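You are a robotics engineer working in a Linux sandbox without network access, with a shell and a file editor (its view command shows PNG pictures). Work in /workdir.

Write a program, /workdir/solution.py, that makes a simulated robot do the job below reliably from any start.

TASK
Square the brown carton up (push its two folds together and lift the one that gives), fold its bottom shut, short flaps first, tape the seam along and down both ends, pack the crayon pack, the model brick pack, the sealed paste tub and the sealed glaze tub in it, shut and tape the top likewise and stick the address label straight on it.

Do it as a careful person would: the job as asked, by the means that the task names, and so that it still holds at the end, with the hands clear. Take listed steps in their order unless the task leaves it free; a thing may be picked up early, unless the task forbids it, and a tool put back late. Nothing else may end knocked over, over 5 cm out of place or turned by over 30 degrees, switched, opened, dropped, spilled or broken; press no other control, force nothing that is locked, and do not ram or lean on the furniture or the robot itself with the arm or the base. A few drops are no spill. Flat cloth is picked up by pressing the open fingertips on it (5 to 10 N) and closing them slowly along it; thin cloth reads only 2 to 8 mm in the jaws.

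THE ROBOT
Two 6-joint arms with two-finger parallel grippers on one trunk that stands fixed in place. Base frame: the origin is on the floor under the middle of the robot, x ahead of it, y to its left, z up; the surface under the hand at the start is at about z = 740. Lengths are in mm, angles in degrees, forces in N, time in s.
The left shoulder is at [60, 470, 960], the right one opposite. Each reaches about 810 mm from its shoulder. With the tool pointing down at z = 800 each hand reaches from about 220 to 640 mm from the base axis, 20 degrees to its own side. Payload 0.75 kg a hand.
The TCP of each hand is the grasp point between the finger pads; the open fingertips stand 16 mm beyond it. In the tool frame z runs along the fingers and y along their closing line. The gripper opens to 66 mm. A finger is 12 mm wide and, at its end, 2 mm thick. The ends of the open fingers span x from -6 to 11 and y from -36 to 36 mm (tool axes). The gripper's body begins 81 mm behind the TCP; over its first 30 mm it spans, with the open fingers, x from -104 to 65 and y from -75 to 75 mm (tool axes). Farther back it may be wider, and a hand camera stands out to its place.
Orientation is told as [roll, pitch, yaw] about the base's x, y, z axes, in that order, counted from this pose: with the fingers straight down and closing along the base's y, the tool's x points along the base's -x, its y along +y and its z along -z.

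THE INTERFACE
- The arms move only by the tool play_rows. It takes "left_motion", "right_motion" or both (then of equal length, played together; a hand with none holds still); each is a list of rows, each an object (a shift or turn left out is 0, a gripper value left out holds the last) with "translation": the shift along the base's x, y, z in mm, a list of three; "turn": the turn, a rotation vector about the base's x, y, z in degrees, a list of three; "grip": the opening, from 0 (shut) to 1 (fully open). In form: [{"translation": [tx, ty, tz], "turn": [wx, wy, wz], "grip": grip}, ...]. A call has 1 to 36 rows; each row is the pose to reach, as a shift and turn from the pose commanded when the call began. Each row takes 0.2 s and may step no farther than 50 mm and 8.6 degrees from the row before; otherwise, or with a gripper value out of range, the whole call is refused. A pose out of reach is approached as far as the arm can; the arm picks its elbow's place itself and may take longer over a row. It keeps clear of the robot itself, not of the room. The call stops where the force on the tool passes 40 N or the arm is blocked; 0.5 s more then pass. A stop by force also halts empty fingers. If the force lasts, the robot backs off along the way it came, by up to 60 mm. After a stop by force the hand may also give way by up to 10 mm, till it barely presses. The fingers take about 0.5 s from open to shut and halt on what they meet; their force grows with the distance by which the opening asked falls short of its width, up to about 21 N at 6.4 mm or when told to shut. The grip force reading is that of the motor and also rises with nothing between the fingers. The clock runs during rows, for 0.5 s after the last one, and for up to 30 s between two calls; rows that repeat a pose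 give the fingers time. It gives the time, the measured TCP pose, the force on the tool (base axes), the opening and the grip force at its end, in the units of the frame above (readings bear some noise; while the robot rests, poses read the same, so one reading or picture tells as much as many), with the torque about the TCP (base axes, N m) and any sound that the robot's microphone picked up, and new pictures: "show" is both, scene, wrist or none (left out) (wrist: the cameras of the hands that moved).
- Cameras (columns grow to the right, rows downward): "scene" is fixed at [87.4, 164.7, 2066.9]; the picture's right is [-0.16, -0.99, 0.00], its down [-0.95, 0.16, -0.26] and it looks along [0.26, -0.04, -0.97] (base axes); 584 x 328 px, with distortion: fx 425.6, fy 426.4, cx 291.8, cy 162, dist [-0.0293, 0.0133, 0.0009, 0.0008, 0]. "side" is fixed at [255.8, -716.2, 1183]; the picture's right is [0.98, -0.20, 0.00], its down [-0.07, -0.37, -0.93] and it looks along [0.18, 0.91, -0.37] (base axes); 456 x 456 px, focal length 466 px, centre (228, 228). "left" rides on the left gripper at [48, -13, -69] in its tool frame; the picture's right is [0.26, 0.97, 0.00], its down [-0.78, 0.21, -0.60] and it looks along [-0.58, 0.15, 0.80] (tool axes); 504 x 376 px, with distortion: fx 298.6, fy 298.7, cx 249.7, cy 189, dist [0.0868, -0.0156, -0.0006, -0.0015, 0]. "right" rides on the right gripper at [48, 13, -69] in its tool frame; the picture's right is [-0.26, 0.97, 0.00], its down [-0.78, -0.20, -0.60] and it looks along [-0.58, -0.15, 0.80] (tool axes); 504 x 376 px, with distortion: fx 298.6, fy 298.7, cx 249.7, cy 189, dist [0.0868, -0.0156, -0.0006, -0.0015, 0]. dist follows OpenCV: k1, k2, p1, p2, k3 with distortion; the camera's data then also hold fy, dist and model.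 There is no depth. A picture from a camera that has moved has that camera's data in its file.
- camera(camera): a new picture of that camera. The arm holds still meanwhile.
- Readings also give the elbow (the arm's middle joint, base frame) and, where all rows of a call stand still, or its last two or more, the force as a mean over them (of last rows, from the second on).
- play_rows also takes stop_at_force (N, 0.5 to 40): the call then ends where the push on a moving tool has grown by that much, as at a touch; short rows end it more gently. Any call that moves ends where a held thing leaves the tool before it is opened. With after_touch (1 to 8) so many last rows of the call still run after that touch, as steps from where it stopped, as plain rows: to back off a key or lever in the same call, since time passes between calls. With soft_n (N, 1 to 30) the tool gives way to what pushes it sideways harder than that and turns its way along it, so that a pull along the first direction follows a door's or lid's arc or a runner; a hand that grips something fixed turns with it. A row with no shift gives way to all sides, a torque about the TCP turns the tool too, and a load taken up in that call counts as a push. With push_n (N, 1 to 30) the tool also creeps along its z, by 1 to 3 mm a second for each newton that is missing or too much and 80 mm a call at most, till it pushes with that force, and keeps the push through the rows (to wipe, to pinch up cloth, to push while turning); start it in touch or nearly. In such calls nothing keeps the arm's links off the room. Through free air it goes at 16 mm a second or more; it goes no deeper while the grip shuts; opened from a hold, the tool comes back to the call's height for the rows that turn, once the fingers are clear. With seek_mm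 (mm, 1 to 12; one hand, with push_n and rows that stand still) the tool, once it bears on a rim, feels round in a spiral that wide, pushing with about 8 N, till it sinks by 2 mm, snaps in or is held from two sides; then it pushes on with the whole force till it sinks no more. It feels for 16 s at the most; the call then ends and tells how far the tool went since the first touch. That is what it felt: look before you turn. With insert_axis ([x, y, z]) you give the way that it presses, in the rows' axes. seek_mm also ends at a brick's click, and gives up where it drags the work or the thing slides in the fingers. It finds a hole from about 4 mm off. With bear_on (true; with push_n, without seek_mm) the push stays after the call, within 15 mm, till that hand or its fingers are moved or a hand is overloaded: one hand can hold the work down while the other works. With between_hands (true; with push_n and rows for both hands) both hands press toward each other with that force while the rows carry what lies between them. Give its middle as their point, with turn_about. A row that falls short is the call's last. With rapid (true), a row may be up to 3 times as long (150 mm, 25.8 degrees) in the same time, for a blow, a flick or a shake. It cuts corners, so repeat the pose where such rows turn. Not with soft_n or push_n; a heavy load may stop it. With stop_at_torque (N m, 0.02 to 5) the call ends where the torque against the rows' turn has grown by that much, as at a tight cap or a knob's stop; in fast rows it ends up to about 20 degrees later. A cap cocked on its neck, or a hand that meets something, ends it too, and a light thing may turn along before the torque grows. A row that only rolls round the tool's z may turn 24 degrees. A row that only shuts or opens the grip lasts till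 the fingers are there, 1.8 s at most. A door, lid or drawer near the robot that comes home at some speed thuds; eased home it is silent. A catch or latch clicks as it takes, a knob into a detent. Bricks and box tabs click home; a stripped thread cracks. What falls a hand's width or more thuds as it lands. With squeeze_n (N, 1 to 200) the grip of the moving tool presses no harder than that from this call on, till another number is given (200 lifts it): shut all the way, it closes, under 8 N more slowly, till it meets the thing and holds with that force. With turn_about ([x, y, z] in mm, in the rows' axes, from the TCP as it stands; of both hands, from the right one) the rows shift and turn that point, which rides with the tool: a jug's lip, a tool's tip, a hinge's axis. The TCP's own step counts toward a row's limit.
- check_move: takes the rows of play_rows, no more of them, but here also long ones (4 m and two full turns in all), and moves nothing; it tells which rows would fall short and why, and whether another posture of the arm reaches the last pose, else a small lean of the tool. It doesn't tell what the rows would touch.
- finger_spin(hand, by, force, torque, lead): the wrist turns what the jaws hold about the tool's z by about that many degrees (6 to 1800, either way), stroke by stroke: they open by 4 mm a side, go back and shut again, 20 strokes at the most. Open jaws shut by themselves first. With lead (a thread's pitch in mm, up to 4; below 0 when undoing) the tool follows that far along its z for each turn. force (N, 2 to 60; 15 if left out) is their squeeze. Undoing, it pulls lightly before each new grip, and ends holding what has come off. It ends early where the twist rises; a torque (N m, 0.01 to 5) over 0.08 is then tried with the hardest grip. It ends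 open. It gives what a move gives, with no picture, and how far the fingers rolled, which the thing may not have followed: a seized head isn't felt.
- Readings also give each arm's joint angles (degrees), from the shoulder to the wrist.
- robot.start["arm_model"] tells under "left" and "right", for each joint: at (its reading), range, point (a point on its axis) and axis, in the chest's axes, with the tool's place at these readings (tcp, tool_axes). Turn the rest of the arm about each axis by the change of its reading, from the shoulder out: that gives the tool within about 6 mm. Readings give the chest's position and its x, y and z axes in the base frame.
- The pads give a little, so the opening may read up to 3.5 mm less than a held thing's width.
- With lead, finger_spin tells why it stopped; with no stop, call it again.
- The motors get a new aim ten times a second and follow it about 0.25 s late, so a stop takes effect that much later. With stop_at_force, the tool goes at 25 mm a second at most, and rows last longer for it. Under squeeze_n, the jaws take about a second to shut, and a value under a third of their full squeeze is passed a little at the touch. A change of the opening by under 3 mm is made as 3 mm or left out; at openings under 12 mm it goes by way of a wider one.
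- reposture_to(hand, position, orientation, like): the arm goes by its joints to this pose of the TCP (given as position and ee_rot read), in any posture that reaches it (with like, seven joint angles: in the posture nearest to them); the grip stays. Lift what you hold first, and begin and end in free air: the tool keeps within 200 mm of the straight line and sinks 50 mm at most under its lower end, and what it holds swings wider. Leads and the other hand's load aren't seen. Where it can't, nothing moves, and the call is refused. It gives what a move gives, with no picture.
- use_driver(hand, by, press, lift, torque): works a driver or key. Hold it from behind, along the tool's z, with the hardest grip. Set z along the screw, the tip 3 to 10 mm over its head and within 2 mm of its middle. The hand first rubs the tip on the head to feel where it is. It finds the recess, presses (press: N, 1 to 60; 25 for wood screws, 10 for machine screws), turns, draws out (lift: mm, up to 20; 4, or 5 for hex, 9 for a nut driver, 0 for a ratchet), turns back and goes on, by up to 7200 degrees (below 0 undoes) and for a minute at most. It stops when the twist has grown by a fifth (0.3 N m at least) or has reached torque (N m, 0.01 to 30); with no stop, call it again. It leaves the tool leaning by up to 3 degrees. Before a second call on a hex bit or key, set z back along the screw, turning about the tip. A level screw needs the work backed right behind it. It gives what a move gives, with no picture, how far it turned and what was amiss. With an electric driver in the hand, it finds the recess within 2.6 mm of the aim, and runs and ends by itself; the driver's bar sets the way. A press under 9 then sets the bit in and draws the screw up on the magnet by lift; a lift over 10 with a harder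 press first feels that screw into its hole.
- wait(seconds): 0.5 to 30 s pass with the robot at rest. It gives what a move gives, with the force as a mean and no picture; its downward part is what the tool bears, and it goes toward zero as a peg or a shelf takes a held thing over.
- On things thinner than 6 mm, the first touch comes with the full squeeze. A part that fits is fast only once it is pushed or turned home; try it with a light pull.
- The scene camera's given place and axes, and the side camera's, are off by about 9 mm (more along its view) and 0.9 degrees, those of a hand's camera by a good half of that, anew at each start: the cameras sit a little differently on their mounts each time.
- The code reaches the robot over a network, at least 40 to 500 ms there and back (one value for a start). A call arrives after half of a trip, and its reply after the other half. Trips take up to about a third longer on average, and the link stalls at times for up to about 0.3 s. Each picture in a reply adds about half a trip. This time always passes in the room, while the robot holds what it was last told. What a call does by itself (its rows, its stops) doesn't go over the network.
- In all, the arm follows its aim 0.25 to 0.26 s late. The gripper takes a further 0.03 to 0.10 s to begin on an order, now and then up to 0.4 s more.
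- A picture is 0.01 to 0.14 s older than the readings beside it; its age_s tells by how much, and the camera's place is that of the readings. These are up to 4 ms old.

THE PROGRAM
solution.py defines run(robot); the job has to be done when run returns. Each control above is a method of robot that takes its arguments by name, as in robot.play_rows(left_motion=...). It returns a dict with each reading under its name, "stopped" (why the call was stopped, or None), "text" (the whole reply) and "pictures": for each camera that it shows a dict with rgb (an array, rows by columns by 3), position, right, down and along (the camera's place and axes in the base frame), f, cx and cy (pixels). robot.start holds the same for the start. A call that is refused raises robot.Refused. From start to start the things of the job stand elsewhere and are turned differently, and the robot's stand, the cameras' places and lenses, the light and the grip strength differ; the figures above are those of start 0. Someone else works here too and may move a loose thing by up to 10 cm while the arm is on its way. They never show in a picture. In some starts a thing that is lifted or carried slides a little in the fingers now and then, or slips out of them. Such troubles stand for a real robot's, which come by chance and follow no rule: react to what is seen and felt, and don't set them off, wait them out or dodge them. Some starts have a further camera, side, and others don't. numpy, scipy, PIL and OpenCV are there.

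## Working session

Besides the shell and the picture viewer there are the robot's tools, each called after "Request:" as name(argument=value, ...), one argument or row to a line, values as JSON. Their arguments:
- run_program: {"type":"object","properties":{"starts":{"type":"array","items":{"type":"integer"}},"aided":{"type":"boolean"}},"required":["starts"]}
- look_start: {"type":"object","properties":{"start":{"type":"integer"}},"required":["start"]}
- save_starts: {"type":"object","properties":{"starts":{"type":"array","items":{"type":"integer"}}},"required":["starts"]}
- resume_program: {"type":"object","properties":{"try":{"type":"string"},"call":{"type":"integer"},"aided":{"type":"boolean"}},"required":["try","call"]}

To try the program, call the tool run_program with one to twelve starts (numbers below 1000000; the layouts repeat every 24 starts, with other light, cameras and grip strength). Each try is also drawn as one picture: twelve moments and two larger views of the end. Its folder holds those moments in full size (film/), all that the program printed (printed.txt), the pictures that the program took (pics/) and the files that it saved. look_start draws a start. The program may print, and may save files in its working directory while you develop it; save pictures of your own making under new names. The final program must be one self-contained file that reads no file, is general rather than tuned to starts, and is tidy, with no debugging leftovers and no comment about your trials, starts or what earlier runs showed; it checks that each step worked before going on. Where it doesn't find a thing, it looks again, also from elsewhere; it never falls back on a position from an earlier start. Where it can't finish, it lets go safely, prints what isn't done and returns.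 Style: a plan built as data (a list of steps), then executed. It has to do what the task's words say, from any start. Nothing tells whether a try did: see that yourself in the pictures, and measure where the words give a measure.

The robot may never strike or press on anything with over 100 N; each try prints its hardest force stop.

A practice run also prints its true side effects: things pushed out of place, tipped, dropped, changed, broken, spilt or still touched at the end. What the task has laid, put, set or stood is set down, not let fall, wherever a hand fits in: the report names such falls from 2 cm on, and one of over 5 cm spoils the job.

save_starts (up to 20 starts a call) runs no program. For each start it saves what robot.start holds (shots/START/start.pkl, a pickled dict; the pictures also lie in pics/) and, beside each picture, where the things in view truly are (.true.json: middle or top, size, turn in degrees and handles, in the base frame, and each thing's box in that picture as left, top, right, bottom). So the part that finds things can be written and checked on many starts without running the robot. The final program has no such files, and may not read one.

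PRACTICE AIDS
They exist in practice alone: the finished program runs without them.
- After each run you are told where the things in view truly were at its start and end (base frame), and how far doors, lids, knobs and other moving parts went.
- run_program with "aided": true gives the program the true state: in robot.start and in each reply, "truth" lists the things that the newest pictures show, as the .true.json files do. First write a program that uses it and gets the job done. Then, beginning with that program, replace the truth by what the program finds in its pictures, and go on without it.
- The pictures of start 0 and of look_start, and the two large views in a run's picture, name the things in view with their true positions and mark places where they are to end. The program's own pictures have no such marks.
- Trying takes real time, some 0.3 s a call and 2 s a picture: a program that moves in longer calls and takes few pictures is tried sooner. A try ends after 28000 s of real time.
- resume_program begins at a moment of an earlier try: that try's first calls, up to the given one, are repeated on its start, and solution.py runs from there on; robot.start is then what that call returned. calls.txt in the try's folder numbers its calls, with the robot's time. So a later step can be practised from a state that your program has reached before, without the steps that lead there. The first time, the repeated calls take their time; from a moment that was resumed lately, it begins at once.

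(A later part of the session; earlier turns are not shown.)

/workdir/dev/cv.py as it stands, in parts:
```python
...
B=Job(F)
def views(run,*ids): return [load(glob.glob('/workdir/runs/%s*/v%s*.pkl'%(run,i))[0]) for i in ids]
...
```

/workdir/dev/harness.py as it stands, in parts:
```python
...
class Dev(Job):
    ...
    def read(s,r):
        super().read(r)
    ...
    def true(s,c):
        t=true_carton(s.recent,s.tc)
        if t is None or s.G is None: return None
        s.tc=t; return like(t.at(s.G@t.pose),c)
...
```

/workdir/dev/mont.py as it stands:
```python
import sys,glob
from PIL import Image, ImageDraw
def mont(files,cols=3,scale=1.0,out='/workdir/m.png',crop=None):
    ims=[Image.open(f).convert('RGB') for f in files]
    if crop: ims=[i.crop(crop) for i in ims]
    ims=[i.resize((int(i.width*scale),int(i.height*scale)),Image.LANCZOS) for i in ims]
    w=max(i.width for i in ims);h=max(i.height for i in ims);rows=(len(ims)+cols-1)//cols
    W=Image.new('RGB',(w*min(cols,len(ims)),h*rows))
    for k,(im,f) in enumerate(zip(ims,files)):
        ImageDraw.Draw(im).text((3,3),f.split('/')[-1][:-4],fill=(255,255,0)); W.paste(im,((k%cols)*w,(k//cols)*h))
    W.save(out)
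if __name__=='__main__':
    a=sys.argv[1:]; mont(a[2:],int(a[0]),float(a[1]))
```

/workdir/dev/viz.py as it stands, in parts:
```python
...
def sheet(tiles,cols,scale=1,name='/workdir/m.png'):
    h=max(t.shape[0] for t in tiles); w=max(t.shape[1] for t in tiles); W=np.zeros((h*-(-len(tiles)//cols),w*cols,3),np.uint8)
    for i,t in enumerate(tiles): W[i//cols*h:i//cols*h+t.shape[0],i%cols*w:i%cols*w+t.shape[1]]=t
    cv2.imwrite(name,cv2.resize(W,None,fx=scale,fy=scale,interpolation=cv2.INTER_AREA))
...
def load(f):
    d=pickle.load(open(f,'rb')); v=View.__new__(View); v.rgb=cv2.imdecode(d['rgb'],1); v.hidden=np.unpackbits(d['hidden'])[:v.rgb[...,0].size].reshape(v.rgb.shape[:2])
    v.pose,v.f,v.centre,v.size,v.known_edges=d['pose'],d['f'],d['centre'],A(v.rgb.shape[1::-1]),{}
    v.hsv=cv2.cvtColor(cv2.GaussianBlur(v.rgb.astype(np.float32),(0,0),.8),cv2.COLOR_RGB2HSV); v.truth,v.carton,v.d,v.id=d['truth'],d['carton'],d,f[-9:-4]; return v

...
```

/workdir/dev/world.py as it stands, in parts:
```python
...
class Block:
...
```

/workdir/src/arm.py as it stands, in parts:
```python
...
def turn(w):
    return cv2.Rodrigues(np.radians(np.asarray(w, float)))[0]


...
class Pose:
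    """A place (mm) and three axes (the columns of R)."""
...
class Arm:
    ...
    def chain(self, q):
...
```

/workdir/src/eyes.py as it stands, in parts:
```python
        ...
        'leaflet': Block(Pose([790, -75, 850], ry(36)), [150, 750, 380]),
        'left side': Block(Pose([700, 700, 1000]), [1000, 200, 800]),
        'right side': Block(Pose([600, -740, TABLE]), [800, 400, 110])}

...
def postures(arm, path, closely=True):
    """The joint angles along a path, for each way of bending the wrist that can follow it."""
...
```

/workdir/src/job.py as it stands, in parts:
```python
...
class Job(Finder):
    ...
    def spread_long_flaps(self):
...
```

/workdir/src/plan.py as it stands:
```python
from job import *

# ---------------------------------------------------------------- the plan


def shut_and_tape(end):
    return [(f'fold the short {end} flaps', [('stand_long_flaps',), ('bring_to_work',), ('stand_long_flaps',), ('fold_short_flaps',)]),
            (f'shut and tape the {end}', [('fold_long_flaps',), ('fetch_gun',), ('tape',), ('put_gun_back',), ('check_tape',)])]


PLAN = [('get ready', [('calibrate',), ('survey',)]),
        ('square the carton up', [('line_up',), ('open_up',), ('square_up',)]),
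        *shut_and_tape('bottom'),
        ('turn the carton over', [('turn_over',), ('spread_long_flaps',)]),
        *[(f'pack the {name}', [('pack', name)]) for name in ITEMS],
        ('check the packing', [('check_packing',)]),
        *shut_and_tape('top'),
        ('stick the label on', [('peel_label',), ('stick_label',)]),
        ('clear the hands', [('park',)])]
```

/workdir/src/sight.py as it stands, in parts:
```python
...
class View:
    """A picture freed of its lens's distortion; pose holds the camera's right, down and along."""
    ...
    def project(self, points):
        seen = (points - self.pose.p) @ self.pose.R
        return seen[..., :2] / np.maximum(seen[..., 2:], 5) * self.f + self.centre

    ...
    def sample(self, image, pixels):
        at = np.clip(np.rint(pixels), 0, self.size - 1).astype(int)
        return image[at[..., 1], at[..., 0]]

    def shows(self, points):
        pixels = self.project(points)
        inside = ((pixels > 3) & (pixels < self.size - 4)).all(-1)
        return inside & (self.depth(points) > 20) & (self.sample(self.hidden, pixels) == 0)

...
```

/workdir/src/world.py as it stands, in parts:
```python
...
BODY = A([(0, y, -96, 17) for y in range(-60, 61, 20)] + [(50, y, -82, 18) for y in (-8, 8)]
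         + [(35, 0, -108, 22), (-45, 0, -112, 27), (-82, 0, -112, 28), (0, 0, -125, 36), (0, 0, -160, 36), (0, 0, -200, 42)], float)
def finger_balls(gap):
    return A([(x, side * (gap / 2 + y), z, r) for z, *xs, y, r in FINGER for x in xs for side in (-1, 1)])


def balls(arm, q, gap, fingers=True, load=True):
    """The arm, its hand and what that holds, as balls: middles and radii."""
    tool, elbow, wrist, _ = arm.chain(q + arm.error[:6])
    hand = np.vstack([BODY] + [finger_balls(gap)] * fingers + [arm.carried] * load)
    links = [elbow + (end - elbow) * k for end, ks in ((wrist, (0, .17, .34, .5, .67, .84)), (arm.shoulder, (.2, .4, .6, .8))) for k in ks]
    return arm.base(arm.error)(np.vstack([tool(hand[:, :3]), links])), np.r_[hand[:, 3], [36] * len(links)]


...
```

```bash
cd /workdir; cat dev/harness.py dev/sol.sh dev/lg.sh dev/sv.py dev/cv.py dev/why.py dev/dry.py dev/off.py dev/viz.py
```

```text
"""logging wrapper for production classes"""
import sys,os,pickle,time,traceback; sys.path[:0]=['/workdir/src','/workdir/dev']
import viz; from viz import *
from plan import *
LOG=open('log.txt','a',buffering=1)
TRACE=[None]
def fmt(w):
    if isinstance(w,(float,np.floating)): return '%.2f'%w if abs(w)<10 else '%.1f'%w
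    return str(w)
def say(*w): print(*map(fmt,w),file=LOG)
class Counted:
    def __init__(s,robot,n=0): s.robot,s.n,s.start,s.Refused=robot,n,robot.start,robot.Refused
    def __getattr__(s,k):
        f=getattr(s.robot,k)
        def g(*a,**kw):
            try: r=f(*a,**kw)
            except s.Refused as e: say('    REFUSED',k,e); raise
            s.n+=1
            if r.get('stopped'): say('    STOP',s.n,r['stopped'][:150])
            for l in r['text'].splitlines():
                if l.startswith('heard') and not TRACE[0]: say('    ',s.n,l[:80])
            return r
        return g
def like(t,c):
    """truth carton t, named like c"""
    best=None
    for k in(t,t.turned_over()):
        sw={'front':'back','back':'front','left':'right','right':'left'}
        for m in(k,Carton(k.pose@Pose(R=rz(180)),k.opening,{(sw[w],e):a for (w,e),a in k.flaps.items()})):
            d=m.pose.apart(c.pose)[1]
            if best is None or d<best[0]: best=(d,m)
    return best[1]
class Dev(Job):
    def __init__(s,robot):
        s.tr={}; s.now={}; s.shots=0; s.G=None; s.tc=None; s.recent={}; super().__init__(Counted(robot))
    def note(s,*w): say('   ',*w)
    def read(s,r):
        super().read(r)
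    def picture(s,c):
        r=s.robot.camera(camera=c); s.read(r) if 'left_position' in r else 0
        s.now={t['name']:t for t in r.get('truth') or []}; s.tr.update(s.now); s.recent.update(s.now); s.shots+=1; return r['pictures'][c]
    def keep(s,v,c):
        v.id='%04d%s'%(s.robot.n,c[0]); v.truth=s.now
        pickle.dump(dict(rgb=cv2.imencode('.png',v.rgb)[1],hidden=np.packbits(v.hidden),pose=v.pose,f=v.f,centre=v.centre,truth=s.now,carton=s.carton,G=s.G,places=s.places,grip=getattr(s,'grip_on_gun',None),L=(s.L.pose,s.L.gap),R=(s.R.pose,s.R.gap)),open('v%s.pkl'%v.id,'wb')); return v
    def view(s,arm): return s.keep(super().view(arm),arm.name)
    def overview(s): return s.keep(super().overview(),'scene')
    def true(s,c):
        t=true_carton(s.recent,s.tc)
        if t is None or s.G is None: return None
        s.tc=t; return like(t.at(s.G@t.pose),c)
    def camera_error(s,v,sp):
        e=super().camera_error(v,sp); say('    camera',e.p,turn_of(e.R)); return e
    def calibrate(s):
        super().calibrate(); t=true_carton(s.now)
        if t: t=flat_carton(*t.pose.p[:2],bearing_of(t.pose.R[:,2])); s.G=s.carton.pose@t.pose.inv(); say('    gauge',offset_of(s.carton.pose,t.pose))
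        for a in s.arms: say('   ',a.name,a.error,a.mount.p)
    def carton_views(s,aside):
        s.recent={}; s.views=super().carton_views(aside); return s.views
    def judge(s,c,fit):
        t=s.true(c); ok=super().judge(c,fit); T=lambda k:A([k.flaps[w,'top'] for w in WALLS]).round()
        say('    carton',s.views[0].id,c.pose.p.round(),'%.0f'%bearing_of(c.pose.R[:,0]),'open %.0f'%c.opening,T(c),'share %.2f/%d'%(fit.share,fit.found),'' if ok else 'BAD',*(['err',offset_of(c.pose,t.pose),'%.0f'%(c.opening-t.opening),T(t)] if t else []))
        return ok
    def thing(s,tag,n,P):
        t=s.tr.get(NAMES[n]); e=offset_of(P,s.G@true_pose(n,t))[[0,1,3,2]] if t and s.G else ''
        if t and s.G: e[3]=wrap(e[3],THINGS[n].period)
        say('   ',tag,n,s.robot.n,P.p.round(),'err',e); return P
    def find(s,n): return s.thing('find',n,super().find(n))
    def confirm(s,n,arm): return s.thing('confirm',n,super().confirm(n,arm))
    def gun_grip(s,guess):
        g,f=super().gun_grip(guess); t=s.tr.get('red tape gun'); P=s.R.pose@g.inv()
        say('    grip',s.robot.n,'pitch %.1f'%turn_of(g.R@(DOWN@rz(180)).T)[1],g.p-GUN_GRIP.p,'share %.2f/%d'%(f.share,f.found),*(['err',(P([-141.5,50.5,0])-s.G(t['centre']))@s.carton.pose.R,(P([-235.5,33.5,0])-s.G(t['handles'][0]))@s.carton.pose.R] if t and s.G else [])); return g,f
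    def perform(s,frame,moves):
        if not TRACE[0]: return super().perform(frame,moves)
        for m in moves:
            super().perform(frame,[m]); snd=s.sounds; s.recent={}; v=s.overview() if TRACE[0]!='side' else None
            for c in TRACE[1:]:
                if c=='side': cv2.imwrite('side%04d.png'%s.robot.n,s.picture('side')['rgb'][:,:,::-1])
                else: s.view(s.L if c=='left' else s.R)
            t=s.true(s.carton); F=s.carton.pose; s.sounds=snd
            hands=['%s%s%s g%.0f'%(a.name[0],str(F.inv()(a.target([2.8,0,16])).round()).replace('.',''),str(((a.pose([2.8,0,16])-a.target([2.8,0,16]))@F.R).round()).replace('.',''),a.gap) for k,a in enumerate(s.arms) if m.poses[k]]
            g=s.recent.get('red tape gun')
            if g and t and s.R.holds:
                T=(s.G.inv()@t.pose).inv(); c,h=T(g['centre']),T(g['handles'][0]); d=c-h; le=np.degrees(np.arctan2(-d[0],-d[2]))-10.25; st=np.degrees(np.arcsin(d[1]/95.5))
                Rg=ry(le)@np.column_stack([-Z,-X,Y]); ro=c+Rg@[141.5,-50.5,0]+[0,d[1]*1.4,-TOP]; W=F.inv()@s.R.target@s.grip_on_gun.inv(); M=F.inv()@s.R.pose@s.grip_on_gun.inv(); lean=lambda P:np.degrees(np.arctan2(-P.R[0,0],-P.R[2,0]))
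                hands=['want',(W.p-TOP*Z).round(),'%.0f'%lean(W),'read',(M.p-TOP*Z).round(),'%.0f'%lean(M),'true',ro.round(),'%.0f st%.0f g%.1f'%(le,st,s.R.gap),snd[6:]]
            say('     .',s.robot.n,*hands,*(['c',F.inv()(t.pose.p).round(),turn_of(F.R.T@t.pose.R).round(),'%.0f'%t.opening,A([t.flaps[w,'top'] for w in WALLS]).round()] if t else []))
STEPS=[st for _,steps in PLAN for st in steps]
def drive(robot,state=None,last=99,trace=(),cams=()):
    if state:
        b=pickle.load(open(state,'rb')); n=b.robot; b.robot=Counted(robot,n); b.read(robot.start)
    else: b=Dev(robot); b.next=0
    while b.next<min(len(STEPS),last+1):
        name,*args=STEPS[b.next]; t0=time.time(); say(b.next,name,*args,'@%d'%b.robot.n)
        TRACE[:]=[b.next in trace,*cams]
        try: getattr(b,name)(*args)
        except Exception as e:
            say('FAILED @%d'%b.robot.n,repr(e)[:200],*['%s:%d'%(f.name,f.lineno) for f in traceback.extract_tb(e.__traceback__)[1:]]); b.overview(); return b
        b.next+=1; r,b.robot,b.views,b.reply=b.robot,b.robot.n,None,None; pickle.dump(b,open('s%02d_%d.pkl'%(b.next,r.n),'wb')); b.robot=r
    return b
#!/bin/bash
# sol.sh last [state-run next]
cd /workdir; ST=None
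if [ -n "$2" ]; then F=$(ls runs/$2/s$(printf %02d $3)_*.pkl | tail -1); ST="'/workdir/$F'"; echo $F; fi
cat > solution.py <<EE
import sys; sys.path.insert(0,'/workdir/dev')
from harness import *
def run(robot): drive(robot,$ST,$1,[$4],'$5'.split())
EE
#!/bin/bash
D=$(ls -d /workdir/runs/${1:-}*start*|sort -V|tail -1); sed 's/\. /  /g; s/\.\]/]/g; s/  */ /g; s/\[ /[/g; s/-0 /0 /g' $D/log.txt | cut -c1-${W:-170} | tail -${N:-200}
"""sv.py run cols scale ids... : show saved views"""
import sys; sys.path.insert(0,'/workdir/dev')
from viz import *
import eyes
D=sorted(glob.glob('/workdir/runs/%s*'%sys.argv[1]))[0] if '_' not in sys.argv[1] else '/workdir/runs/'+sys.argv[1]
T=[]
for i in sys.argv[4:]:
  for f in sorted(glob.glob(D+'/v*%s*.pkl'%i.rjust(4,'0'))):
    v=load(f); im=v.rgb[:,:,::-1].copy(); im=np.ascontiguousarray(im[::-1,::-1]) if v.id[-1]!='s' else im; cv2.putText(im,v.id,(4,14),0,.5,(0,255,255),1); T.append(im)
sheet(T,int(sys.argv[2]),float(sys.argv[3]))
import sys; sys.path.insert(0,'/workdir/dev')
from viz import *
from job import *
from harness import like
class F: start=pickle.load(open('/workdir/shots/22/start.pkl','rb'))
B=Job(F)
def views(run,*ids): return [load(glob.glob('/workdir/runs/%s*/v%s*.pkl'%(run,i))[0]) for i in ids]
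def truth(V):
    now={}
    for v in V: now.update(v.truth)
    t=true_carton(now); return like(t.at(V[0].d['G']@t.pose),V[0].carton)
def show(V,c,cols=3,k=1,scale=1): sheet([draw(v.edges('card'),*c.shape(),text=v.id,flip=v.id[-1]!='s',k=k) for v in V],cols,scale)
import sys; sys.path.insert(0,'/workdir/dev')
from dry import *
def why(b,F,moves,carried=None,closely=False):
    bl=list(ROOM.values()); nm=list(ROOM)
    for arm,(path,_) in b.paths(F,moves).items():
        try:
            q=arm.ik(path[0]); ts=[follow(arm,path,near,closely) for near in (q,A([*q[:3],wrap(q[3]+180),-q[4],wrap(q[5]+180)]))]
        except Unreachable:
            print('  ',arm.name,'too far',[int(np.linalg.norm(p.p-p.R[:,2]*HAND-arm.shoulder)) for p in path]); continue
        t=max(ts,key=lambda t:min(map(room,t))); arm.carried=np.zeros((0,4)) if carried is None else carried
        r=np.minimum(t-LIMITS[:,0],LIMITS[:,1]-t); D=A([Space(arm,bl).distances(q,False) for q in t]); arm.take(None)
        print('  ',arm.name,'room',r.min(0).round(),'at',r.min(1).argmin(),'J3',t[:,2].min().round(),t[:,2].argmin(),'J5',np.abs(t[:,4]).min().round(),'jump',np.abs(np.diff(t,axis=0)).max(initial=0).round(),'clear',D.min().round(),nm[D.min(0).argmin()],D.min(1).argmin(),'of',len(t))
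def mutual(b,F,moves):
    cur=[None,None]; gaps=[66,66]; out=[]
    best={a:max(postures(a,p,False),key=lambda t:min(map(room,t)))[0] for a,(p,_) in b.paths(F,moves).items()}
    cur=[best.get(a) for a in b.arms]
    for m in moves:
        for k,a in enumerate(b.arms):
            if m.poses[k]: cur[k]=a.ik(F@m.poses[k],cur[k])
            if m.gaps[k] is not None: gaps[k]=m.gaps[k]
        (p,r),(q,s)=[balls(a,c,g) for a,c,g in zip(b.arms,cur,gaps)]
        d=np.linalg.norm(p[:,None]-q,axis=2)-r[:,None]-s; i,j=np.unravel_index(d.argmin(),d.shape); out.append('%.0f(%d,%d)'%(d.min(),i,j))
    print(' '.join(out))
"""dry run on a layout: a perfect robot, no pictures"""
import sys; sys.path.insert(0,'/workdir/dev')
from off import *
import off,plan,traceback
class Rb:
    class Refused(Exception): pass
    def wait(s,**k): pass
class Dry(Job):
    def play(s,tracks,grips=None,hold=0,forces=None,**k):
        for a,t in tracks.items():
            a.goal=a.q=t[-1]
            if forces and a in forces: a.force=forces[a]
            if grips and a in grips: a.gap=max(grips[a],s.width) if grips[a]==0 else grips[a]
        for a,t in tracks.items():
            sp=Space(a,s.obstacles(),balls(s.other(a),s.other(a).goal,s.other(a).gap)); d=sp.distances(t[-1],False); 
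            if d.min()<s.worst[0]: s.worst=(d.min(),a.name[0]+str([f.lineno for f in traceback.extract_stack() if f.filename.endswith('job.py')][0]),(list(ROOM)+[n for n,b in s.things.items() for _ in b]+['arm'])[d.argmin()])
        s.calls+=1; s.sounds=''
    def sync(s,a,q): a.goal=a.q=q
    def pause(s,t): pass
    def view(s,a): pass
    def overview(s): pass
    def calibrate(s): pass
    def note(s,*a): pass
    def tape_cover(s,v,st): return [1]*len(st)
    def survey(s): s.push_leaflet_back()
    def find(s,n):
        P=s.places[n]; s.look(s.nearer(P.p),P(THINGS[n].middle),rise=50,distance=280); s.width={'tape gun':19,'label':0}.get(n,THINGS[n].size[1]-2); return P
    def confirm(s,n,a): return s.places[n]
    def see_carton(s,*a,**k): s.carton_views(0); s.width=0; return s.carton
    def fit_carton(s,v,g,*a):
        class F: found=g.opening; shown=0; share=1
        return g,F
    def gun_grip(s,g):
        class F: share=1
        return g,F
off.Job=Dry
if __name__=='__main__':
  import job as J,traceback
  ch=J.choose
  def choose(*a,**k):
    r=ch(*a,**k); notes.append('%s %.0f'%(r[0].round(),r[1])); return r
  J.choose=choose
  for s in map(int,sys.argv[1:]):
    b=off.job(s); b.robot=Rb(); b.calls=0; b.width=0; t0=time.time(); notes=[]
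    if any(n not in b.places for n in THINGS): print(s,'incomplete'); continue
    for name,*args in [st for _,steps in plan.PLAN for st in steps]:
        b.worst=(99,); 
        try: getattr(b,name)(*args)
        except Exception as e: notes.append('FAILED %s %r %s'%(name,e,['%s:%d'%(f.name,f.lineno) for f in traceback.extract_tb(e.__traceback__)[1:]])); break
        if b.worst[0]<4 and not(b.worst[2]=='table' and name in('pack','put_gun_back')): notes.append('%s:%.0f %s %s'%(name,b.worst[0],b.worst[1],b.worst[2]))
    print(s,'%.0fs %d'%(time.time()-t0,b.calls),' | '.join(dict.fromkeys(notes)),flush=True)
"""offline job on a layout"""
import sys; sys.path.insert(0,'/workdir/dev')
from viz import *
from job import *
LAY=pickle.load(open('/workdir/tmp/layouts.pkl','rb'))
FIX={1:(467,-354,0),5:(504,-345,12),8:(421,-406,5),16:(460,-303,10),17:(457,-385,0),18:(502,-379,5),20:(570,-390,0),23:(457,-385,0),19:(532,-407,-10)}
def job(s):
    class F: start=pickle.load(open(f'/workdir/shots/{s}/start.pkl','rb'))
    b=Job(F); l=LAY[s]; b.things={}
    for n,P in l['things'].items(): b.know(n,P)
    if s in FIX: x,y,a=FIX[s]; b.know('tape gun',Pose([x,y,769],rz(a))@Pose([105.5,-60.5,0]))
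    if l['board']['centre'][0]: b.things['tray']=[Block(Pose(l['board']['centre'],rz(l['board']['yaw'])),[200,170,8])]
    b.carton=l['carton']
    for a in b.arms: a.goal=a.q=a.ik(tip_at([290,-430*a.side,1030],tilt(0,10)))
    return b
import sys; sys.path.insert(0,'/workdir/src')
from things import *
import pickle,glob,time
np.set_printoptions(suppress=True,linewidth=200,precision=1)
def draw(edges,lines,blocks=(),text='',flip=False,k=1,pts=True,im=None):
    v=edges.view; im=v.rgb[:,:,::-1].copy(); im[v.hidden>0]=im[v.hidden>0]//2+[60,0,0]
    im=cv2.resize(im,None,fx=k,fy=k,interpolation=cv2.INTER_CUBIC); S=lambda p:np.rint((p+.5)*k-.5).astype(int)
    if pts:
        p=S(edges.points[1:]).clip(0,A(im.shape[1::-1])-1); im[p[:,1],p[:,0]]=(255,255,255)
    n,s,nm=dots_on(v,lines,list(blocks)); px=v.project(spots(lines,n,s)); d=edges.misses(px,nm)[1]
    for p,e in zip(S(px),d): cv2.circle(im,(int(p[0]),int(p[1])),1,(0,255,0) if e<1.5 else (255,0,255),-1)
    if flip: im=np.ascontiguousarray(im[::-1,::-1])
    cv2.putText(im,text,(4,14),0,.5,(0,255,255),1); return im
def sheet(tiles,cols,scale=1,name='/workdir/m.png'):
    h=max(t.shape[0] for t in tiles); w=max(t.shape[1] for t in tiles); W=np.zeros((h*-(-len(tiles)//cols),w*cols,3),np.uint8)
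    for i,t in enumerate(tiles): W[i//cols*h:i//cols*h+t.shape[0],i%cols*w:i%cols*w+t.shape[1]]=t
    cv2.imwrite(name,cv2.resize(W,None,fx=scale,fy=scale,interpolation=cv2.INTER_AREA))
def mount0(h):
    s=1 if h=='left' else -1
    al=unit([-0.5765,0.152*s,0.8028]); return Pose([48.1,-12.8*s,-69.7],axes(al,np.cross(al,[0.2556*s,0.9668,0])))
HAND_LENS=dict(f=298.6,fy=298.7,cx=249.7,cy=189.0,dist=[0.0868,-0.0156,-0.0006,-0.0015,0])
def true_carton(now,prev=None):
    obs=[]; c=Carton(Pose(),90,prev.flaps if prev else None); c.opening=prev.opening if prev else 90
    for n,t in now.items():
        w=n.split()[2:]
        if not n.startswith('brown carton') or 'now' not in t: continue
        if w[1]=='wall': c.opening=180-t['now'] if w[0]=='back' else t['now']; obs.append((w[0],None,t))
        else: c.flaps[w[0],w[1]]=t['now']; obs.append((w[0],w[1],t))
    if len(obs)<2: return None
    def pts():
        return A([p for w,e,t in obs for F in [c.flap(w,e) if e else c.wall(w)] for p in ([F([0,0,38]),F.p] if e else [F([0,1.65,0])])])
    P=pts(); Q=A([p for w,e,t in obs for p in ([t['centre'],t['pivot']] if e else [t['centre']])],float)
    if len(P)<3: return None
    R=Rotation.align_vectors(Q-Q.mean(0),P-P.mean(0))[0].as_matrix(); c.pose=Pose(Q.mean(0)-R@P.mean(0),R); c.rms=np.abs(pts()-Q).max(); c.seen={(w,e) for w,e,t in obs}; return c
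def load(f):
    d=pickle.load(open(f,'rb')); v=View.__new__(View); v.rgb=cv2.imdecode(d['rgb'],1); v.hidden=np.unpackbits(d['hidden'])[:v.rgb[...,0].size].reshape(v.rgb.shape[:2])
    v.pose,v.f,v.centre,v.size,v.known_edges=d['pose'],d['f'],d['centre'],A(v.rgb.shape[1::-1]),{}
    v.hsv=cv2.cvtColor(cv2.GaussianBlur(v.rgb.astype(np.float32),(0,0),.8),cv2.COLOR_RGB2HSV); v.truth,v.carton,v.d,v.id=d['truth'],d['carton'],d,f[-9:-4]; return v

NAMES={'crayon pack':'crayon pack','model brick pack':'model brick pack','paste tub':'sealed paste tub','glaze tub':'sealed glaze tub','tape gun':'red tape gun','label':'address label'}
def true_pose(n,t):
    P=Pose(t['centre'],rz(t['yaw']+(90 if n=='label' else 0)))
    return P@Pose([141.5,-50.5,0]) if n=='tape gun' else P
def draw_body(v,B,P,flip=True,text='',k=1):
    im=v.rgb[:,:,::-1].copy(); im[v.hidden>0]=im[v.hidden>0]//2+[60,0,0]; im=cv2.resize(im,None,fx=k,fy=k,interpolation=cv2.INTER_CUBIC)
    for tint,pts in B.parts:
        L=outline(v,P(pts)); n,s,nm=dots_on(v,L,[]); px=v.project(spots(L,n,s)); d=v.edges(tint).misses(px,nm)[1]
        for p,e in zip(np.rint((px+.5)*k-.5),d): cv2.circle(im,(int(p[0]),int(p[1])),1,(0,255,0) if e<1.5 else (255,0,255),-1)
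    if flip: im=np.ascontiguousarray(im[::-1,::-1])
    cv2.putText(im,text,(4,14),0,.5,(0,255,255),1); return im
```

```bash
cd /workdir; ls runs | tail -14; ls runs/079_start22 | tr '\n' ' ' | cut -c1-900; echo; tail -6 runs/079_start22/calls.txt | cut -c1-400; N=8 dev/lg.sh 079; cat runs/079_start22/printed.txt | tail -5
```

```text
068_start22
069_start22
070_start0
070_start11
070_start22
071_start22
072_start22
073_start22
074_start22
075_start22
076_start22
077_start22
078_start22
079_start22
calls.txt film film.png log.txt pics printed.txt s13_507.pkl s14_522.pkl s15_592.pkl s16_622.pkl solution.py v0511l.pkl v0515r.pkl v0516s.pkl v0519l.pkl v0522r.pkl v0550l.pkl v0556r.pkl v0557s.pkl v0585l.pkl v0591r.pkl v0592s.pkl v0617l.pkl v0621r.pkl v0622s.pkl v0625l.pkl v0629s.pkl 

624 1154.1 s reposture_to
625 1154.2 s camera
626 1157.0 s play_rows
627 1157.7 s reposture_to
628 1158.5 s reposture_to
629 1158.6 s camera
14 turn_over @522
 carton 0550l [415 -113 818] 106 open 92 [90 90 90 90] share 0.84/545 err [-0.7 0.5 0.2 -0.2 0.1 0.1] 0 [92 93 90 90]
 carton 0585l [358 -6 792] 95 open 88 [1 2 1 -1] share 0.77/657 err [-0.3 -0.3 0.2 -0.1 0 0 ] 0 [1 2 1 -0]
15 spread_long_flaps @592
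 carton 0617l [356 -3 792] 95 open 88 [1 2 -64 -68] share 0.73/786 err [-0.9 -0.4 0.1 -0.1 0 0 ] 0 [1 1 -64 -67]
16 pack crayon pack @622
 STOP 626 stopped in row 9 (left hand): the arm was blocked (upper arm on something outside); the commanded pose is now the measured one
FAILED @628 Stopped('stopped in row 9 (left hand): the arm was blocked (upper arm on something outside); the commanded pose is now the measured one') pack:382 find:67 fin
```

```bash
cd /workdir; cat > tmp/a1.py <<'E'
import sys; sys.path.insert(0,'/workdir/dev')
from cv import *
for i in ('0617','0625','0629'):
    v=views('079',i)[0]; P,g=v.d['L']
    for t in postures(B.L,[P]):
        q=t[0]; _,e,w,_=B.L.chain(q); print(i,q.round(),'elbow',e.round(),'wrist',w.round())
print(v.d['places']['crayon pack'].p)
E
python3 tmp/a1.py; python3 - <<'E'
import json,glob
t=json.load(open(glob.glob('/workdir/shots/22/pics/*scene.true.json')[0]))
t=t if isinstance(t,list) else t.get('things',t)
for x in t:
    if 'carton' not in x['name']: print(x['name'],x.get('centre',x.get('top')),x.get('size'))
E
ls runs/079_start22/film
```

```text
0617 [ 57.  -7.  90.   0.  85. -16.] elbow [  73.  451. 1265.] wrist [ 235.  201. 1299.]
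0625 [ 35.  -4. 106.  -0.  93. -16.] elbow [  90.  449. 1264.] wrist [ 329.  279. 1202.]
0629 [ 61. -31. 138.  -9.  69.  38.] elbow [   9.  561. 1248.] wrist [ 150.  311. 1162.]
0629 [  61.  -31.  138.  171.  -69. -142.] elbow [   9.  561. 1248.] wrist [ 150.  311. 1162.]
[316.6 281.7 758. ]
crayon pack [305.0, 290.0, 758.0] [100.0, 46.0, 20.0]
model brick pack [395.0, 200.0, 765.0] [72.0, 46.0, 34.0]
sealed paste tub [395.0, 310.0, 768.0] [52.0, 52.0, 40.0]
sealed glaze tub [305.0, 182.0, 767.0] [42.0, 42.0, 38.0]
address label [529.0, 245.0, 815.0] [76.0, 114.0, 0.0]
label feeder [555.0, 245.0, 777.0] [120.0, 118.0, 75.0]
order parts board [350.0, 250.0, 744.0] [200.0, 170.0, 8.0]
00_745s.png
01_784s.png
02_828s.png
03_873s.png
04_899s.png
05_934s.png
06_1017s.png
07_1071s.png
08_1097s.png
09_1150s.png
10_1159s.png
11_1159s.png
```

View /workdir/runs/079_start22/film/11_1159s.png

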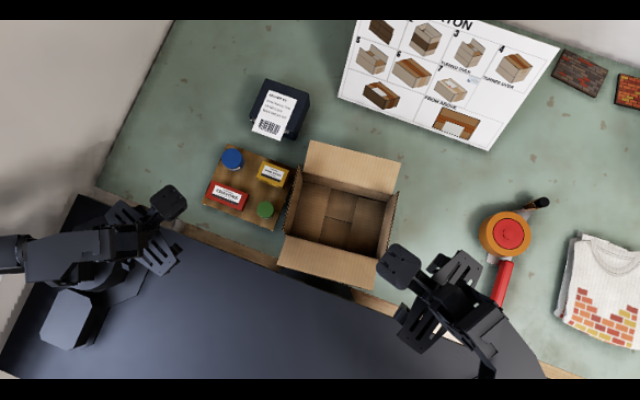

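```bash
cd /workdir; cat > tmp/a2.py <<'E'
import sys; sys.path.insert(0,'/workdir/dev')
from viz import *
T=[]
for s in range(24):
    p=pickle.load(open(f'/workdir/shots/{s}/start.pkl','rb'))['pictures']['scene']
    v=View(p,Pose(p['position'],np.column_stack([p[k] for k in ('right','down','along')])))
    g=np.stack(np.meshgrid(np.arange(1000,0,-5.),np.arange(900,-900,-5.),[740],indexing='ij'),-1)[:,:,0]
    im=np.ascontiguousarray((v.sample(v.rgb,v.project(g))*v.shows(g)[...,None])[:,:,::-1])
    for y in (600,): cv2.line(im,(int((900-y)/5),0),(int((900-y)/5),200),(0,0,255),1)
    cv2.putText(im,str(s),(4,14),0,.5,(0,255,255),1); T.append(im)
sheet(T,4,1)
E
python3 tmp/a2.py
```

```text
(no output)
```

View /workdir/m.png

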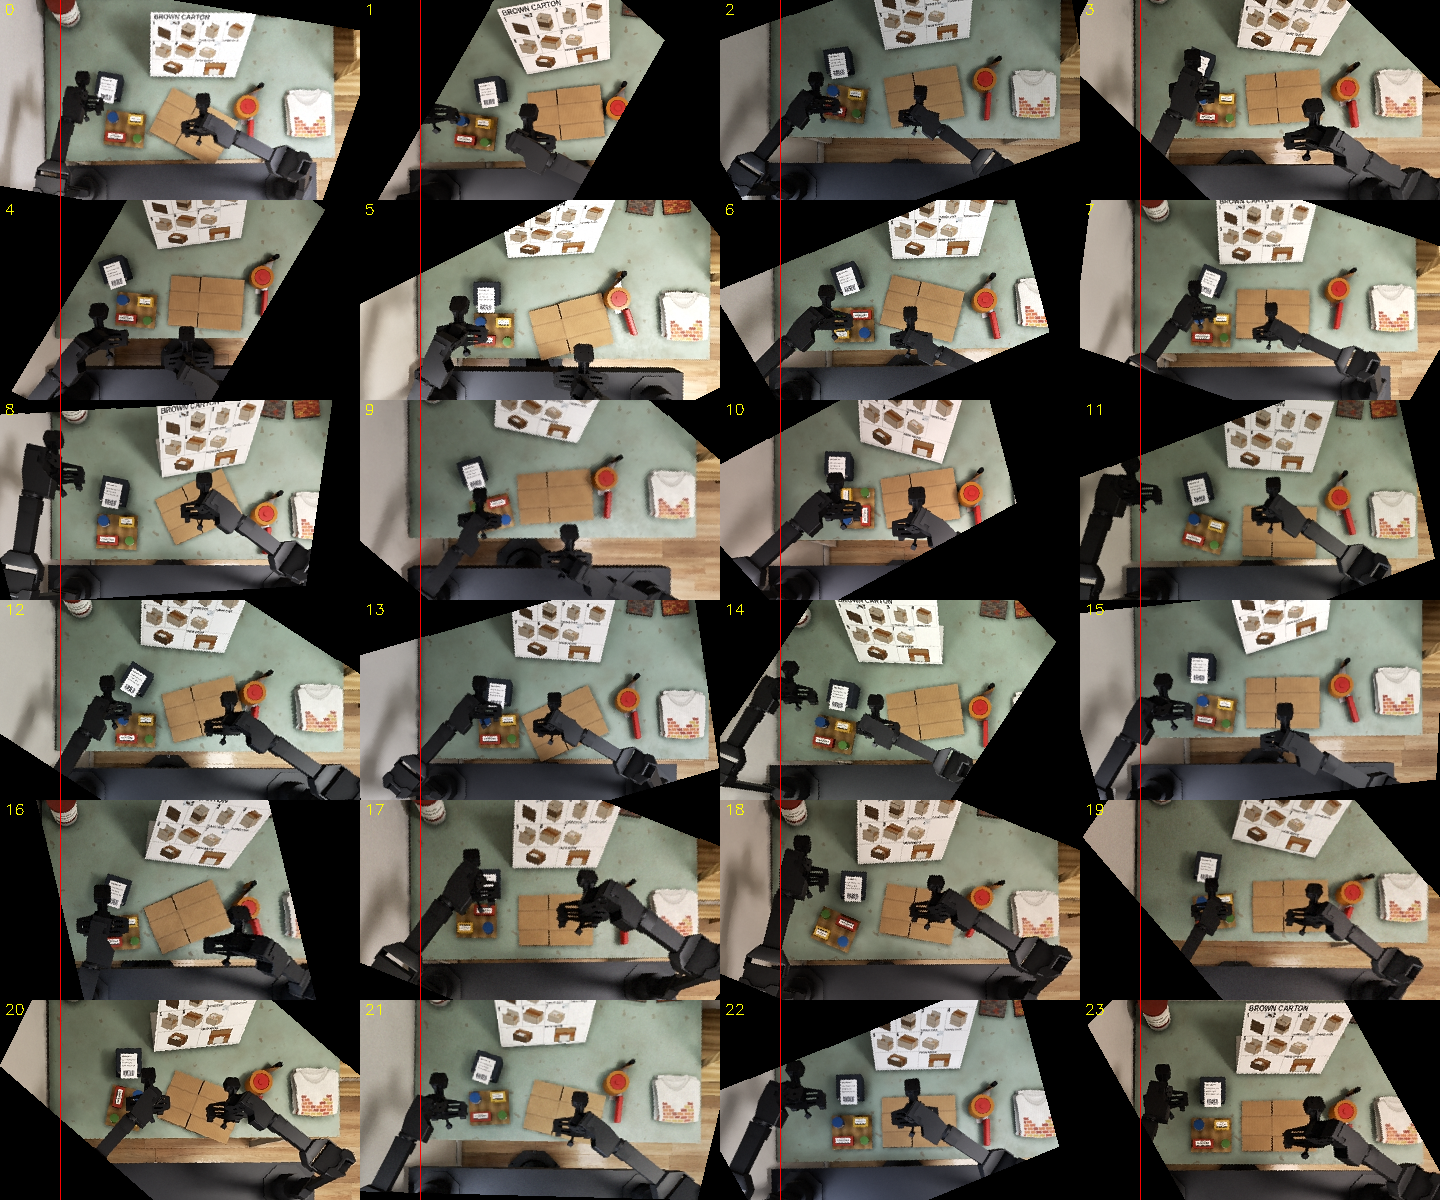

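```bash
cd /workdir; python3 - <<'E'
import re
p='src/eyes.py'; s=open(p).read()
s=s.replace("""        'left side': Block(Pose([700, 700, 1000]), [1000, 200, 800]),
""","""        'wall': Block(Pose([400, 722, 1200]), [1600, 200, 1200]),
        'left corner': Block(Pose([950, 620, 900]), [300, 260, 400]),
""")
open(p,'w').write(s)
p='src/world.py'; s=open(p).read()
s=s.replace("""    tool, elbow, wrist, _ = arm.chain(q + arm.error[:6])
    hand = np.vstack([BODY] + [finger_balls(gap)] * fingers + [arm.carried] * load)
    links = [elbow + (end - elbow) * k for end, ks in ((wrist, (0, .17, .34, .5, .67, .84)), (arm.shoulder, (.2, .4, .6, .8))) for k in ks]
""","""    tool, elbow, wrist, joints = arm.chain(q + arm.error[:6])
    hand = np.vstack([BODY] + [finger_balls(gap)] * fingers + [arm.carried] * load)
    bend = arm.shoulder + turn(joints[1] * -11.3) @ (elbow - arm.shoulder) * .95
    links = [elbow + (wrist - elbow) * k / 6 for k in range(6)] + [bend + (arm.shoulder - bend) * k / 5 for k in range(4)]
""")
open(p,'w').write(s)
E
dev/sol.sh 99 079_start22 16
```

```text
runs/079_start22/s16_622.pkl
```

Request:
resume_program(
  try="079_start22",
  call=622,
  aided=true,
)

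```text
start 22: the program ran to its end; ended at 1158 s after 7 calls; force stops 0; side effects: none; picture: runs/080_start22/film.png
truly, at the start (base frame, mm): crayon pack middle [305.0, 290.0, 758.0], turned -90.0 degrees; brown carton inside top [350.0, -10.0, 818.0], turned -90.0 degrees; model brick pack middle [395.0, 200.0, 765.0], turned -90.0 degrees; sealed paste tub middle [395.0, 310.0, 768.0], turned -90.0 degrees; sealed glaze tub middle [305.0, 182.0, 767.0], turned -90.0 degrees; address label middle [529.0, 245.0, 815.0], turned -90.0 degrees; label feeder middle [555.0, 245.0, 777.0], turned -90.0 degrees; brown carton left bottom flap middle [310.0, 25.0, 748.0], turned to 0.0 degrees (shut 90.0, open 0.0); brown carton front bottom flap middle [306.0, -10.0, 742.0], turned to 0.0 degrees (shut 90.0, open 0.0); brown carton left wall middle [395.0, 25.0, 748.0], turned to 2.0 degrees (shut 90.0, open 0.0); order parts board middle [350.0, 250.0, 744.0], turned -90.0 degrees; brown carton back wall middle [395.0, -160.0, 751.0], turned to 178.0 degrees (shut 90.0, open 0.0); brown carton back bottom flap middle [306.0, -160.0, 751.0], turned to 0.0 degrees (shut 90.0, open 0.0); brown carton left top flap middle [480.0, 25.0, 748.0], turned to 0.0 degrees (shut 90.0, open 0.0); brown carton front top flap middle [484.0, -10.0, 742.0], turned to 0.0 degrees (shut 90.0, open 0.0); brown carton right bottom flap middle [310.0, -195.0, 744.0], turned to -0.0 degrees (shut 90.0, open 0.0)
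truly, at the end (base frame, mm): brown carton middle [426.0, 17.0, 792.0], turned -84.0 degrees; crayon pack middle [305.0, 290.0, 758.0], turned -90.0 degrees; brown carton inside top [350.0, 9.0, 748.0], turned -84.0 degrees; model brick pack middle [395.0, 200.0, 765.0], turned -90.0 degrees; sealed paste tub middle [395.0, 310.0, 768.0], turned -90.0 degrees; sealed glaze tub middle [305.0, 182.0, 767.0], turned -90.0 degrees; address label middle [529.0, 245.0, 815.0], turned -90.0 degrees; brown carton right top flap middle [362.0, -103.0, 877.0], turned to 1.4 degrees (shut 90.0, open 0.0); brown carton back top flap middle [240.0, -7.0, 860.0], turned to -64.2 degrees (shut 90.0, open 0.0); brown carton left top flap middle [338.0, 117.0, 877.0], turned to 1.0 degrees (shut 90.0, open 0.0); order parts board middle [350.0, 250.0, 744.0], turned -90.0 degrees; brown carton left wall middle [338.0, 118.0, 792.0], turned to 88.3 degrees (shut 90.0, open 0.0); brown carton right wall middle [362.0, -104.0, 792.0], turned to 88.3 degrees (shut 90.0, open 0.0); brown carton back wall middle [274.0, -3.0, 792.0], turned to 91.7 degrees (shut 90.0, open 0.0); brown carton front top flap middle [461.0, 21.0, 858.0], turned to -67.4 degrees (shut 90.0, open 0.0); brown carton left bottom flap middle [343.0, 80.0, 745.0], turned to 89.8 degrees (shut 90.0, open 0.0)
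truly, parts that move: brown carton left bottom flap turns from 90 (shut) to 0 (open) degrees: 0 at the start, 0 to 92.8 on the way, 89.8 at the end; brown carton front bottom flap turns from 90 (shut) to 0 (open) degrees: 0 at the start, 0 to 90.2 on the way, 90 at the end; brown carton left wall turns from 90 (shut) to 0 (open) degrees: 2 at the start, 2 to 88.3 on the way, 88.3 at the end; brown carton back wall turns from 90 (shut) to 0 (open) degrees: 178 at the start, 91.7 to 178 on the way, 91.7 at the end; brown carton back bottom flap turns from 90 (shut) to 0 (open) degrees: 0 at the start, 0 to 90.4 on the way, 90.1 at the end; brown carton left top flap turns from 90 (shut) to 0 (open) degrees: 0 at the start, 0 to 1.1 on the way, 1 at the end; brown carton front top flap turns from 90 (shut) to 0 (open) degrees: 0 at the start, -116.1 to 0 on the way, -67.4 at the end; brown carton right bottom flap turns from 90 (shut) to 0 (open) degrees: -0 at the start, -0 to 94 on the way, 90.8 at the end
```

```bash
cd /workdir; dev/lg.sh; tail -3 runs/080_start22/printed.txt
```

```text
16 pack crayon pack @622
 STOP 626 stopped in row 9 (left hand): the arm was blocked (upper arm on something outside); the commanded pose is now the measured one
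FAILED @628 Stopped('stopped in row 9 (left hand): the arm was blocked (upper arm on something outside); the commanded pose is now the measured one') pack:382 find:67 fin
```

```bash
cd /workdir; sed -i "s/b.robot=Counted(robot,n); b.read(robot.start)/b.robot=Counted(robot,n); b.read(robot.start); b.room={**ROOM,'leaflet':b.room['leaflet']}/" dev/harness.py; grep -c "b.room=" dev/harness.py
```

```text
1
```

Request:
resume_program(
  try="079_start22",
  call=622,
  aided=true,
)

```text
start 22: the program ran to its end; ended at 1382 s after 118 calls; force stops 1, the hardest at 50 N; side effects: set glaze is still touched; carton left top is still touched; picture: runs/081_start22/film.png
truly, at the start (base frame, mm): crayon pack middle [305.0, 290.0, 758.0], turned -90.0 degrees; brown carton inside top [350.0, -10.0, 818.0], turned -90.0 degrees; model brick pack middle [395.0, 200.0, 765.0], turned -90.0 degrees; sealed paste tub middle [395.0, 310.0, 768.0], turned -90.0 degrees; sealed glaze tub middle [305.0, 182.0, 767.0], turned -90.0 degrees; address label middle [529.0, 245.0, 815.0], turned -90.0 degrees; label feeder middle [555.0, 245.0, 777.0], turned -90.0 degrees; brown carton left bottom flap middle [310.0, 25.0, 748.0], turned to 0.0 degrees (shut 90.0, open 0.0); brown carton front bottom flap middle [306.0, -10.0, 742.0], turned to 0.0 degrees (shut 90.0, open 0.0); brown carton left wall middle [395.0, 25.0, 748.0], turned to 2.0 degrees (shut 90.0, open 0.0); order parts board middle [350.0, 250.0, 744.0], turned -90.0 degrees; brown carton back wall middle [395.0, -160.0, 751.0], turned to 178.0 degrees (shut 90.0, open 0.0); brown carton back bottom flap middle [306.0, -160.0, 751.0], turned to 0.0 degrees (shut 90.0, open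 0.0); brown carton left top flap middle [480.0, 25.0, 748.0], turned to 0.0 degrees (shut 90.0, open 0.0); brown carton front top flap middle [484.0, -10.0, 742.0], turned to 0.0 degrees (shut 90.0, open 0.0); brown carton right bottom flap middle [310.0, -195.0, 744.0], turned to -0.0 degrees (shut 90.0, open 0.0)
truly, at the end (base frame, mm): brown carton middle [432.0, -17.0, 792.0], turned -84.0 degrees; crayon pack middle [374.0, -47.0, 756.0], turned -173.0 degrees; brown carton inside top [355.0, -25.0, 748.0], turned -84.0 degrees; model brick pack middle [382.0, 0.0, 770.0], turned 7.0 degrees; sealed paste tub middle [308.0, -7.0, 766.0], turned 112.0 degrees; sealed glaze tub middle [354.0, 27.0, 815.0], turned -161.0 degrees; address label middle [529.0, 245.0, 815.0], turned -90.0 degrees; brown carton left top flap middle [343.0, 85.0, 877.0], turned to -0.4 degrees (shut 90.0, open 0.0); brown carton left wall middle [343.0, 84.0, 792.0], turned to 88.3 degrees (shut 90.0, open 0.0); brown carton left bottom flap middle [349.0, 46.0, 745.0], turned to 89.7 degrees (shut 90.0, open 0.0); brown carton back wall middle [279.0, -37.0, 792.0], turned to 91.7 degrees (shut 90.0, open 0.0); brown carton front top flap middle [467.0, -13.0, 858.0], turned to -66.9 degrees (shut 90.0, open 0.0); brown carton front bottom flap middle [394.0, -21.0, 742.0], turned to 90.0 degrees (shut 90.0, open 0.0); brown carton back bottom flap middle [317.0, -33.0, 742.0], turned to 90.0 degrees (shut 90.0, open 0.0); brown carton back top flap middle [245.0, -41.0, 860.0], turned to -63.8 degrees (shut 90.0, open 0.0); brown carton right bottom flap middle [362.0, -100.0, 745.0], turned to 89.7 degrees (shut 90.0, open 0.0)
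truly, parts that move: brown carton left bottom flap turns from 90 (shut) to 0 (open) degrees: 0 at the start, 0 to 89.8 on the way, 89.7 at the end; brown carton front bottom flap turns from 90 (shut) to 0 (open) degrees: 0 at the start, 0 to 90 on the way, 90 at the end; brown carton left wall turns from 90 (shut) to 0 (open) degrees: 2 at the start, 2 to 88.3 on the way, 88.3 at the end; brown carton back wall turns from 90 (shut) to 0 (open) degrees: 178 at the start, 91.7 to 178 on the way, 91.7 at the end; brown carton back bottom flap turns from 90 (shut) to 0 (open) degrees: 0 at the start, 0 to 90.1 on the way, 90 at the end; brown carton left top flap turns from 90 (shut) to 0 (open) degrees: 0 at the start, -0.7 to 1 on the way, -0.4 at the end; brown carton front top flap turns from 90 (shut) to 0 (open) degrees: 0 at the start, -67.4 to 0 on the way, -66.9 at the end; brown carton right bottom flap turns from 90 (shut) to 0 (open) degrees: -0 at the start, -0 to 90.8 on the way, 89.7 at the end
```

```bash
cd /workdir; dev/lg.sh
```

```text
16 pack crayon pack @622
 find crayon pack 628 [316 281 758] err [-1.2 -0.6 0 0.2]
 confirm crayon pack 634 [318 281 758] err [0.2 -0.8 0 1.2]
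17 pack model brick pack @651
 find model brick pack 659 [405 190 765] err [-1.2 0.2 0 0.1]
 confirm model brick pack 663 [406 189 765] err [0.1 -0.3 0 1 ]
18 pack paste tub @682
 find paste tub 690 [407 300 768] err [-1.2 0 0 -0.5]
 confirm paste tub 695 [407 299 768] err [-1.4 -0.8 0 -0.2]
19 pack glaze tub @712
 find glaze tub 720 [314 174 767] err [-1.2 0 0 0 ]
 confirm glaze tub 724 [315 175 767] err [-0.2 1.4 0 0.4]
 STOP 737 stopped in row 2 (left hand): the force on the tool passed its limit at 50 N (the readings are from after the stop); the commanded pose is now the mea
FAILED @739 Stopped('stopped in row 2 (left hand): the force on the tool passed its limit at 50 N (the readings are from after the stop); the commanded pose is now the me
```

```bash
cd /workdir; python3 - <<'E'
import sys; sys.path.insert(0,'/workdir/dev')
from cv import *
for f in sorted(glob.glob('runs/081*/v*.pkl')):
    v=load(f); t=v.truth
    print(v.id,{k.replace('brown carton','c'):(x['centre'],x.get('yaw')) for k,x in t.items() if k in('brown carton left wall','crayon pack','model brick pack','brown carton left top flap')})
E
python3 dev/mont.py 4 .55 runs/081_start22/film/*.png
```

```text
0625l {'crayon pack': ([305.0, 290.0, 758.0], -90.0), 'model brick pack': ([395.0, 200.0, 765.0], -90.0), 'c left top flap': ([338.0, 117.0, 877.0], None), 'c left wall': ([338.0, 118.0, 792.0], None)}
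0628l {'crayon pack': ([305.0, 290.0, 758.0], -90.0), 'model brick pack': ([395.0, 200.0, 765.0], -90.0), 'c left top flap': ([338.0, 117.0, 877.0], None), 'c left wall': ([338.0, 118.0, 792.0], None)}
0634l {'crayon pack': ([305.0, 290.0, 758.0], -90.0), 'model brick pack': ([395.0, 200.0, 765.0], -90.0), 'c left wall': ([338.0, 118.0, 792.0], None), 'c left top flap': ([338.0, 117.0, 877.0], None)}
0656l {'crayon pack': ([369.0, -12.0, 756.0], -174.0), 'model brick pack': ([395.0, 200.0, 765.0], -90.0), 'c left top flap': ([338.0, 117.0, 877.0], None), 'c left wall': ([338.0, 118.0, 792.0], None)}
0659l {'crayon pack': ([369.0, -12.0, 756.0], -174.0), 'model brick pack': ([395.0, 200.0, 765.0], -90.0), 'c left top flap': ([338.0, 117.0, 877.0], None), 'c left wall': ([338.0, 118.0, 792.0], None)}
0663l {'crayon pack': ([369.0, -12.0, 756.0], -174.0), 'model brick pack': ([395.0, 200.0, 765.0], -90.0), 'c left top flap': ([338.0, 117.0, 877.0], None), 'c left wall': ([338.0, 118.0, 792.0], None)}
0687l {'crayon pack': ([379.0, -55.0, 756.0], -174.0), 'model brick pack': ([388.0, -8.0, 770.0], 7.0), 'c left top flap': ([349.0, 75.0, 877.0], None), 'c left wall': ([349.0, 76.0, 792.0], None)}
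0690l {'crayon pack': ([379.0, -55.0, 756.0], -174.0), 'model brick pack': ([388.0, -8.0, 770.0], 7.0), 'c left top flap': ([349.0, 75.0, 877.0], None), 'c left wall': ([349.0, 76.0, 792.0], None)}
0695l {'crayon pack': ([379.0, -55.0, 756.0], -174.0), 'model brick pack': ([388.0, -8.0, 770.0], 7.0), 'c left top flap': ([349.0, 75.0, 877.0], None), 'c left wall': ([349.0, 76.0, 792.0], None)}
0717l {'crayon pack': ([377.0, -54.0, 756.0], -173.0), 'model brick pack': ([384.0, -6.0, 770.0], 8.0), 'c left top flap': ([344.0, 78.0, 877.0], None), 'c left wall': ([344.0, 77.0, 792.0], None)}
0720l {'crayon pack': ([377.0, -54.0, 756.0], -173.0), 'model brick pack': ([384.0, -6.0, 770.0], 8.0), 'c left top flap': ([344.0, 78.0, 877.0], None), 'c left wall': ([344.0, 77.0, 792.0], None)}
0724l {'crayon pack': ([377.0, -54.0, 756.0], -173.0), 'model brick pack': ([384.0, -6.0, 770.0], 8.0), 'c left top flap': ([344.0, 78.0, 877.0], None), 'c left wall': ([344.0, 77.0, 792.0], None)}
0740s {'crayon pack': ([374.0, -47.0, 756.0], -173.0), 'model brick pack': ([382.0, 0.0, 770.0], 7.0), 'c left top flap': ([343.0, 85.0, 877.0], None), 'c left wall': ([343.0, 84.0, 792.0], None)}
```

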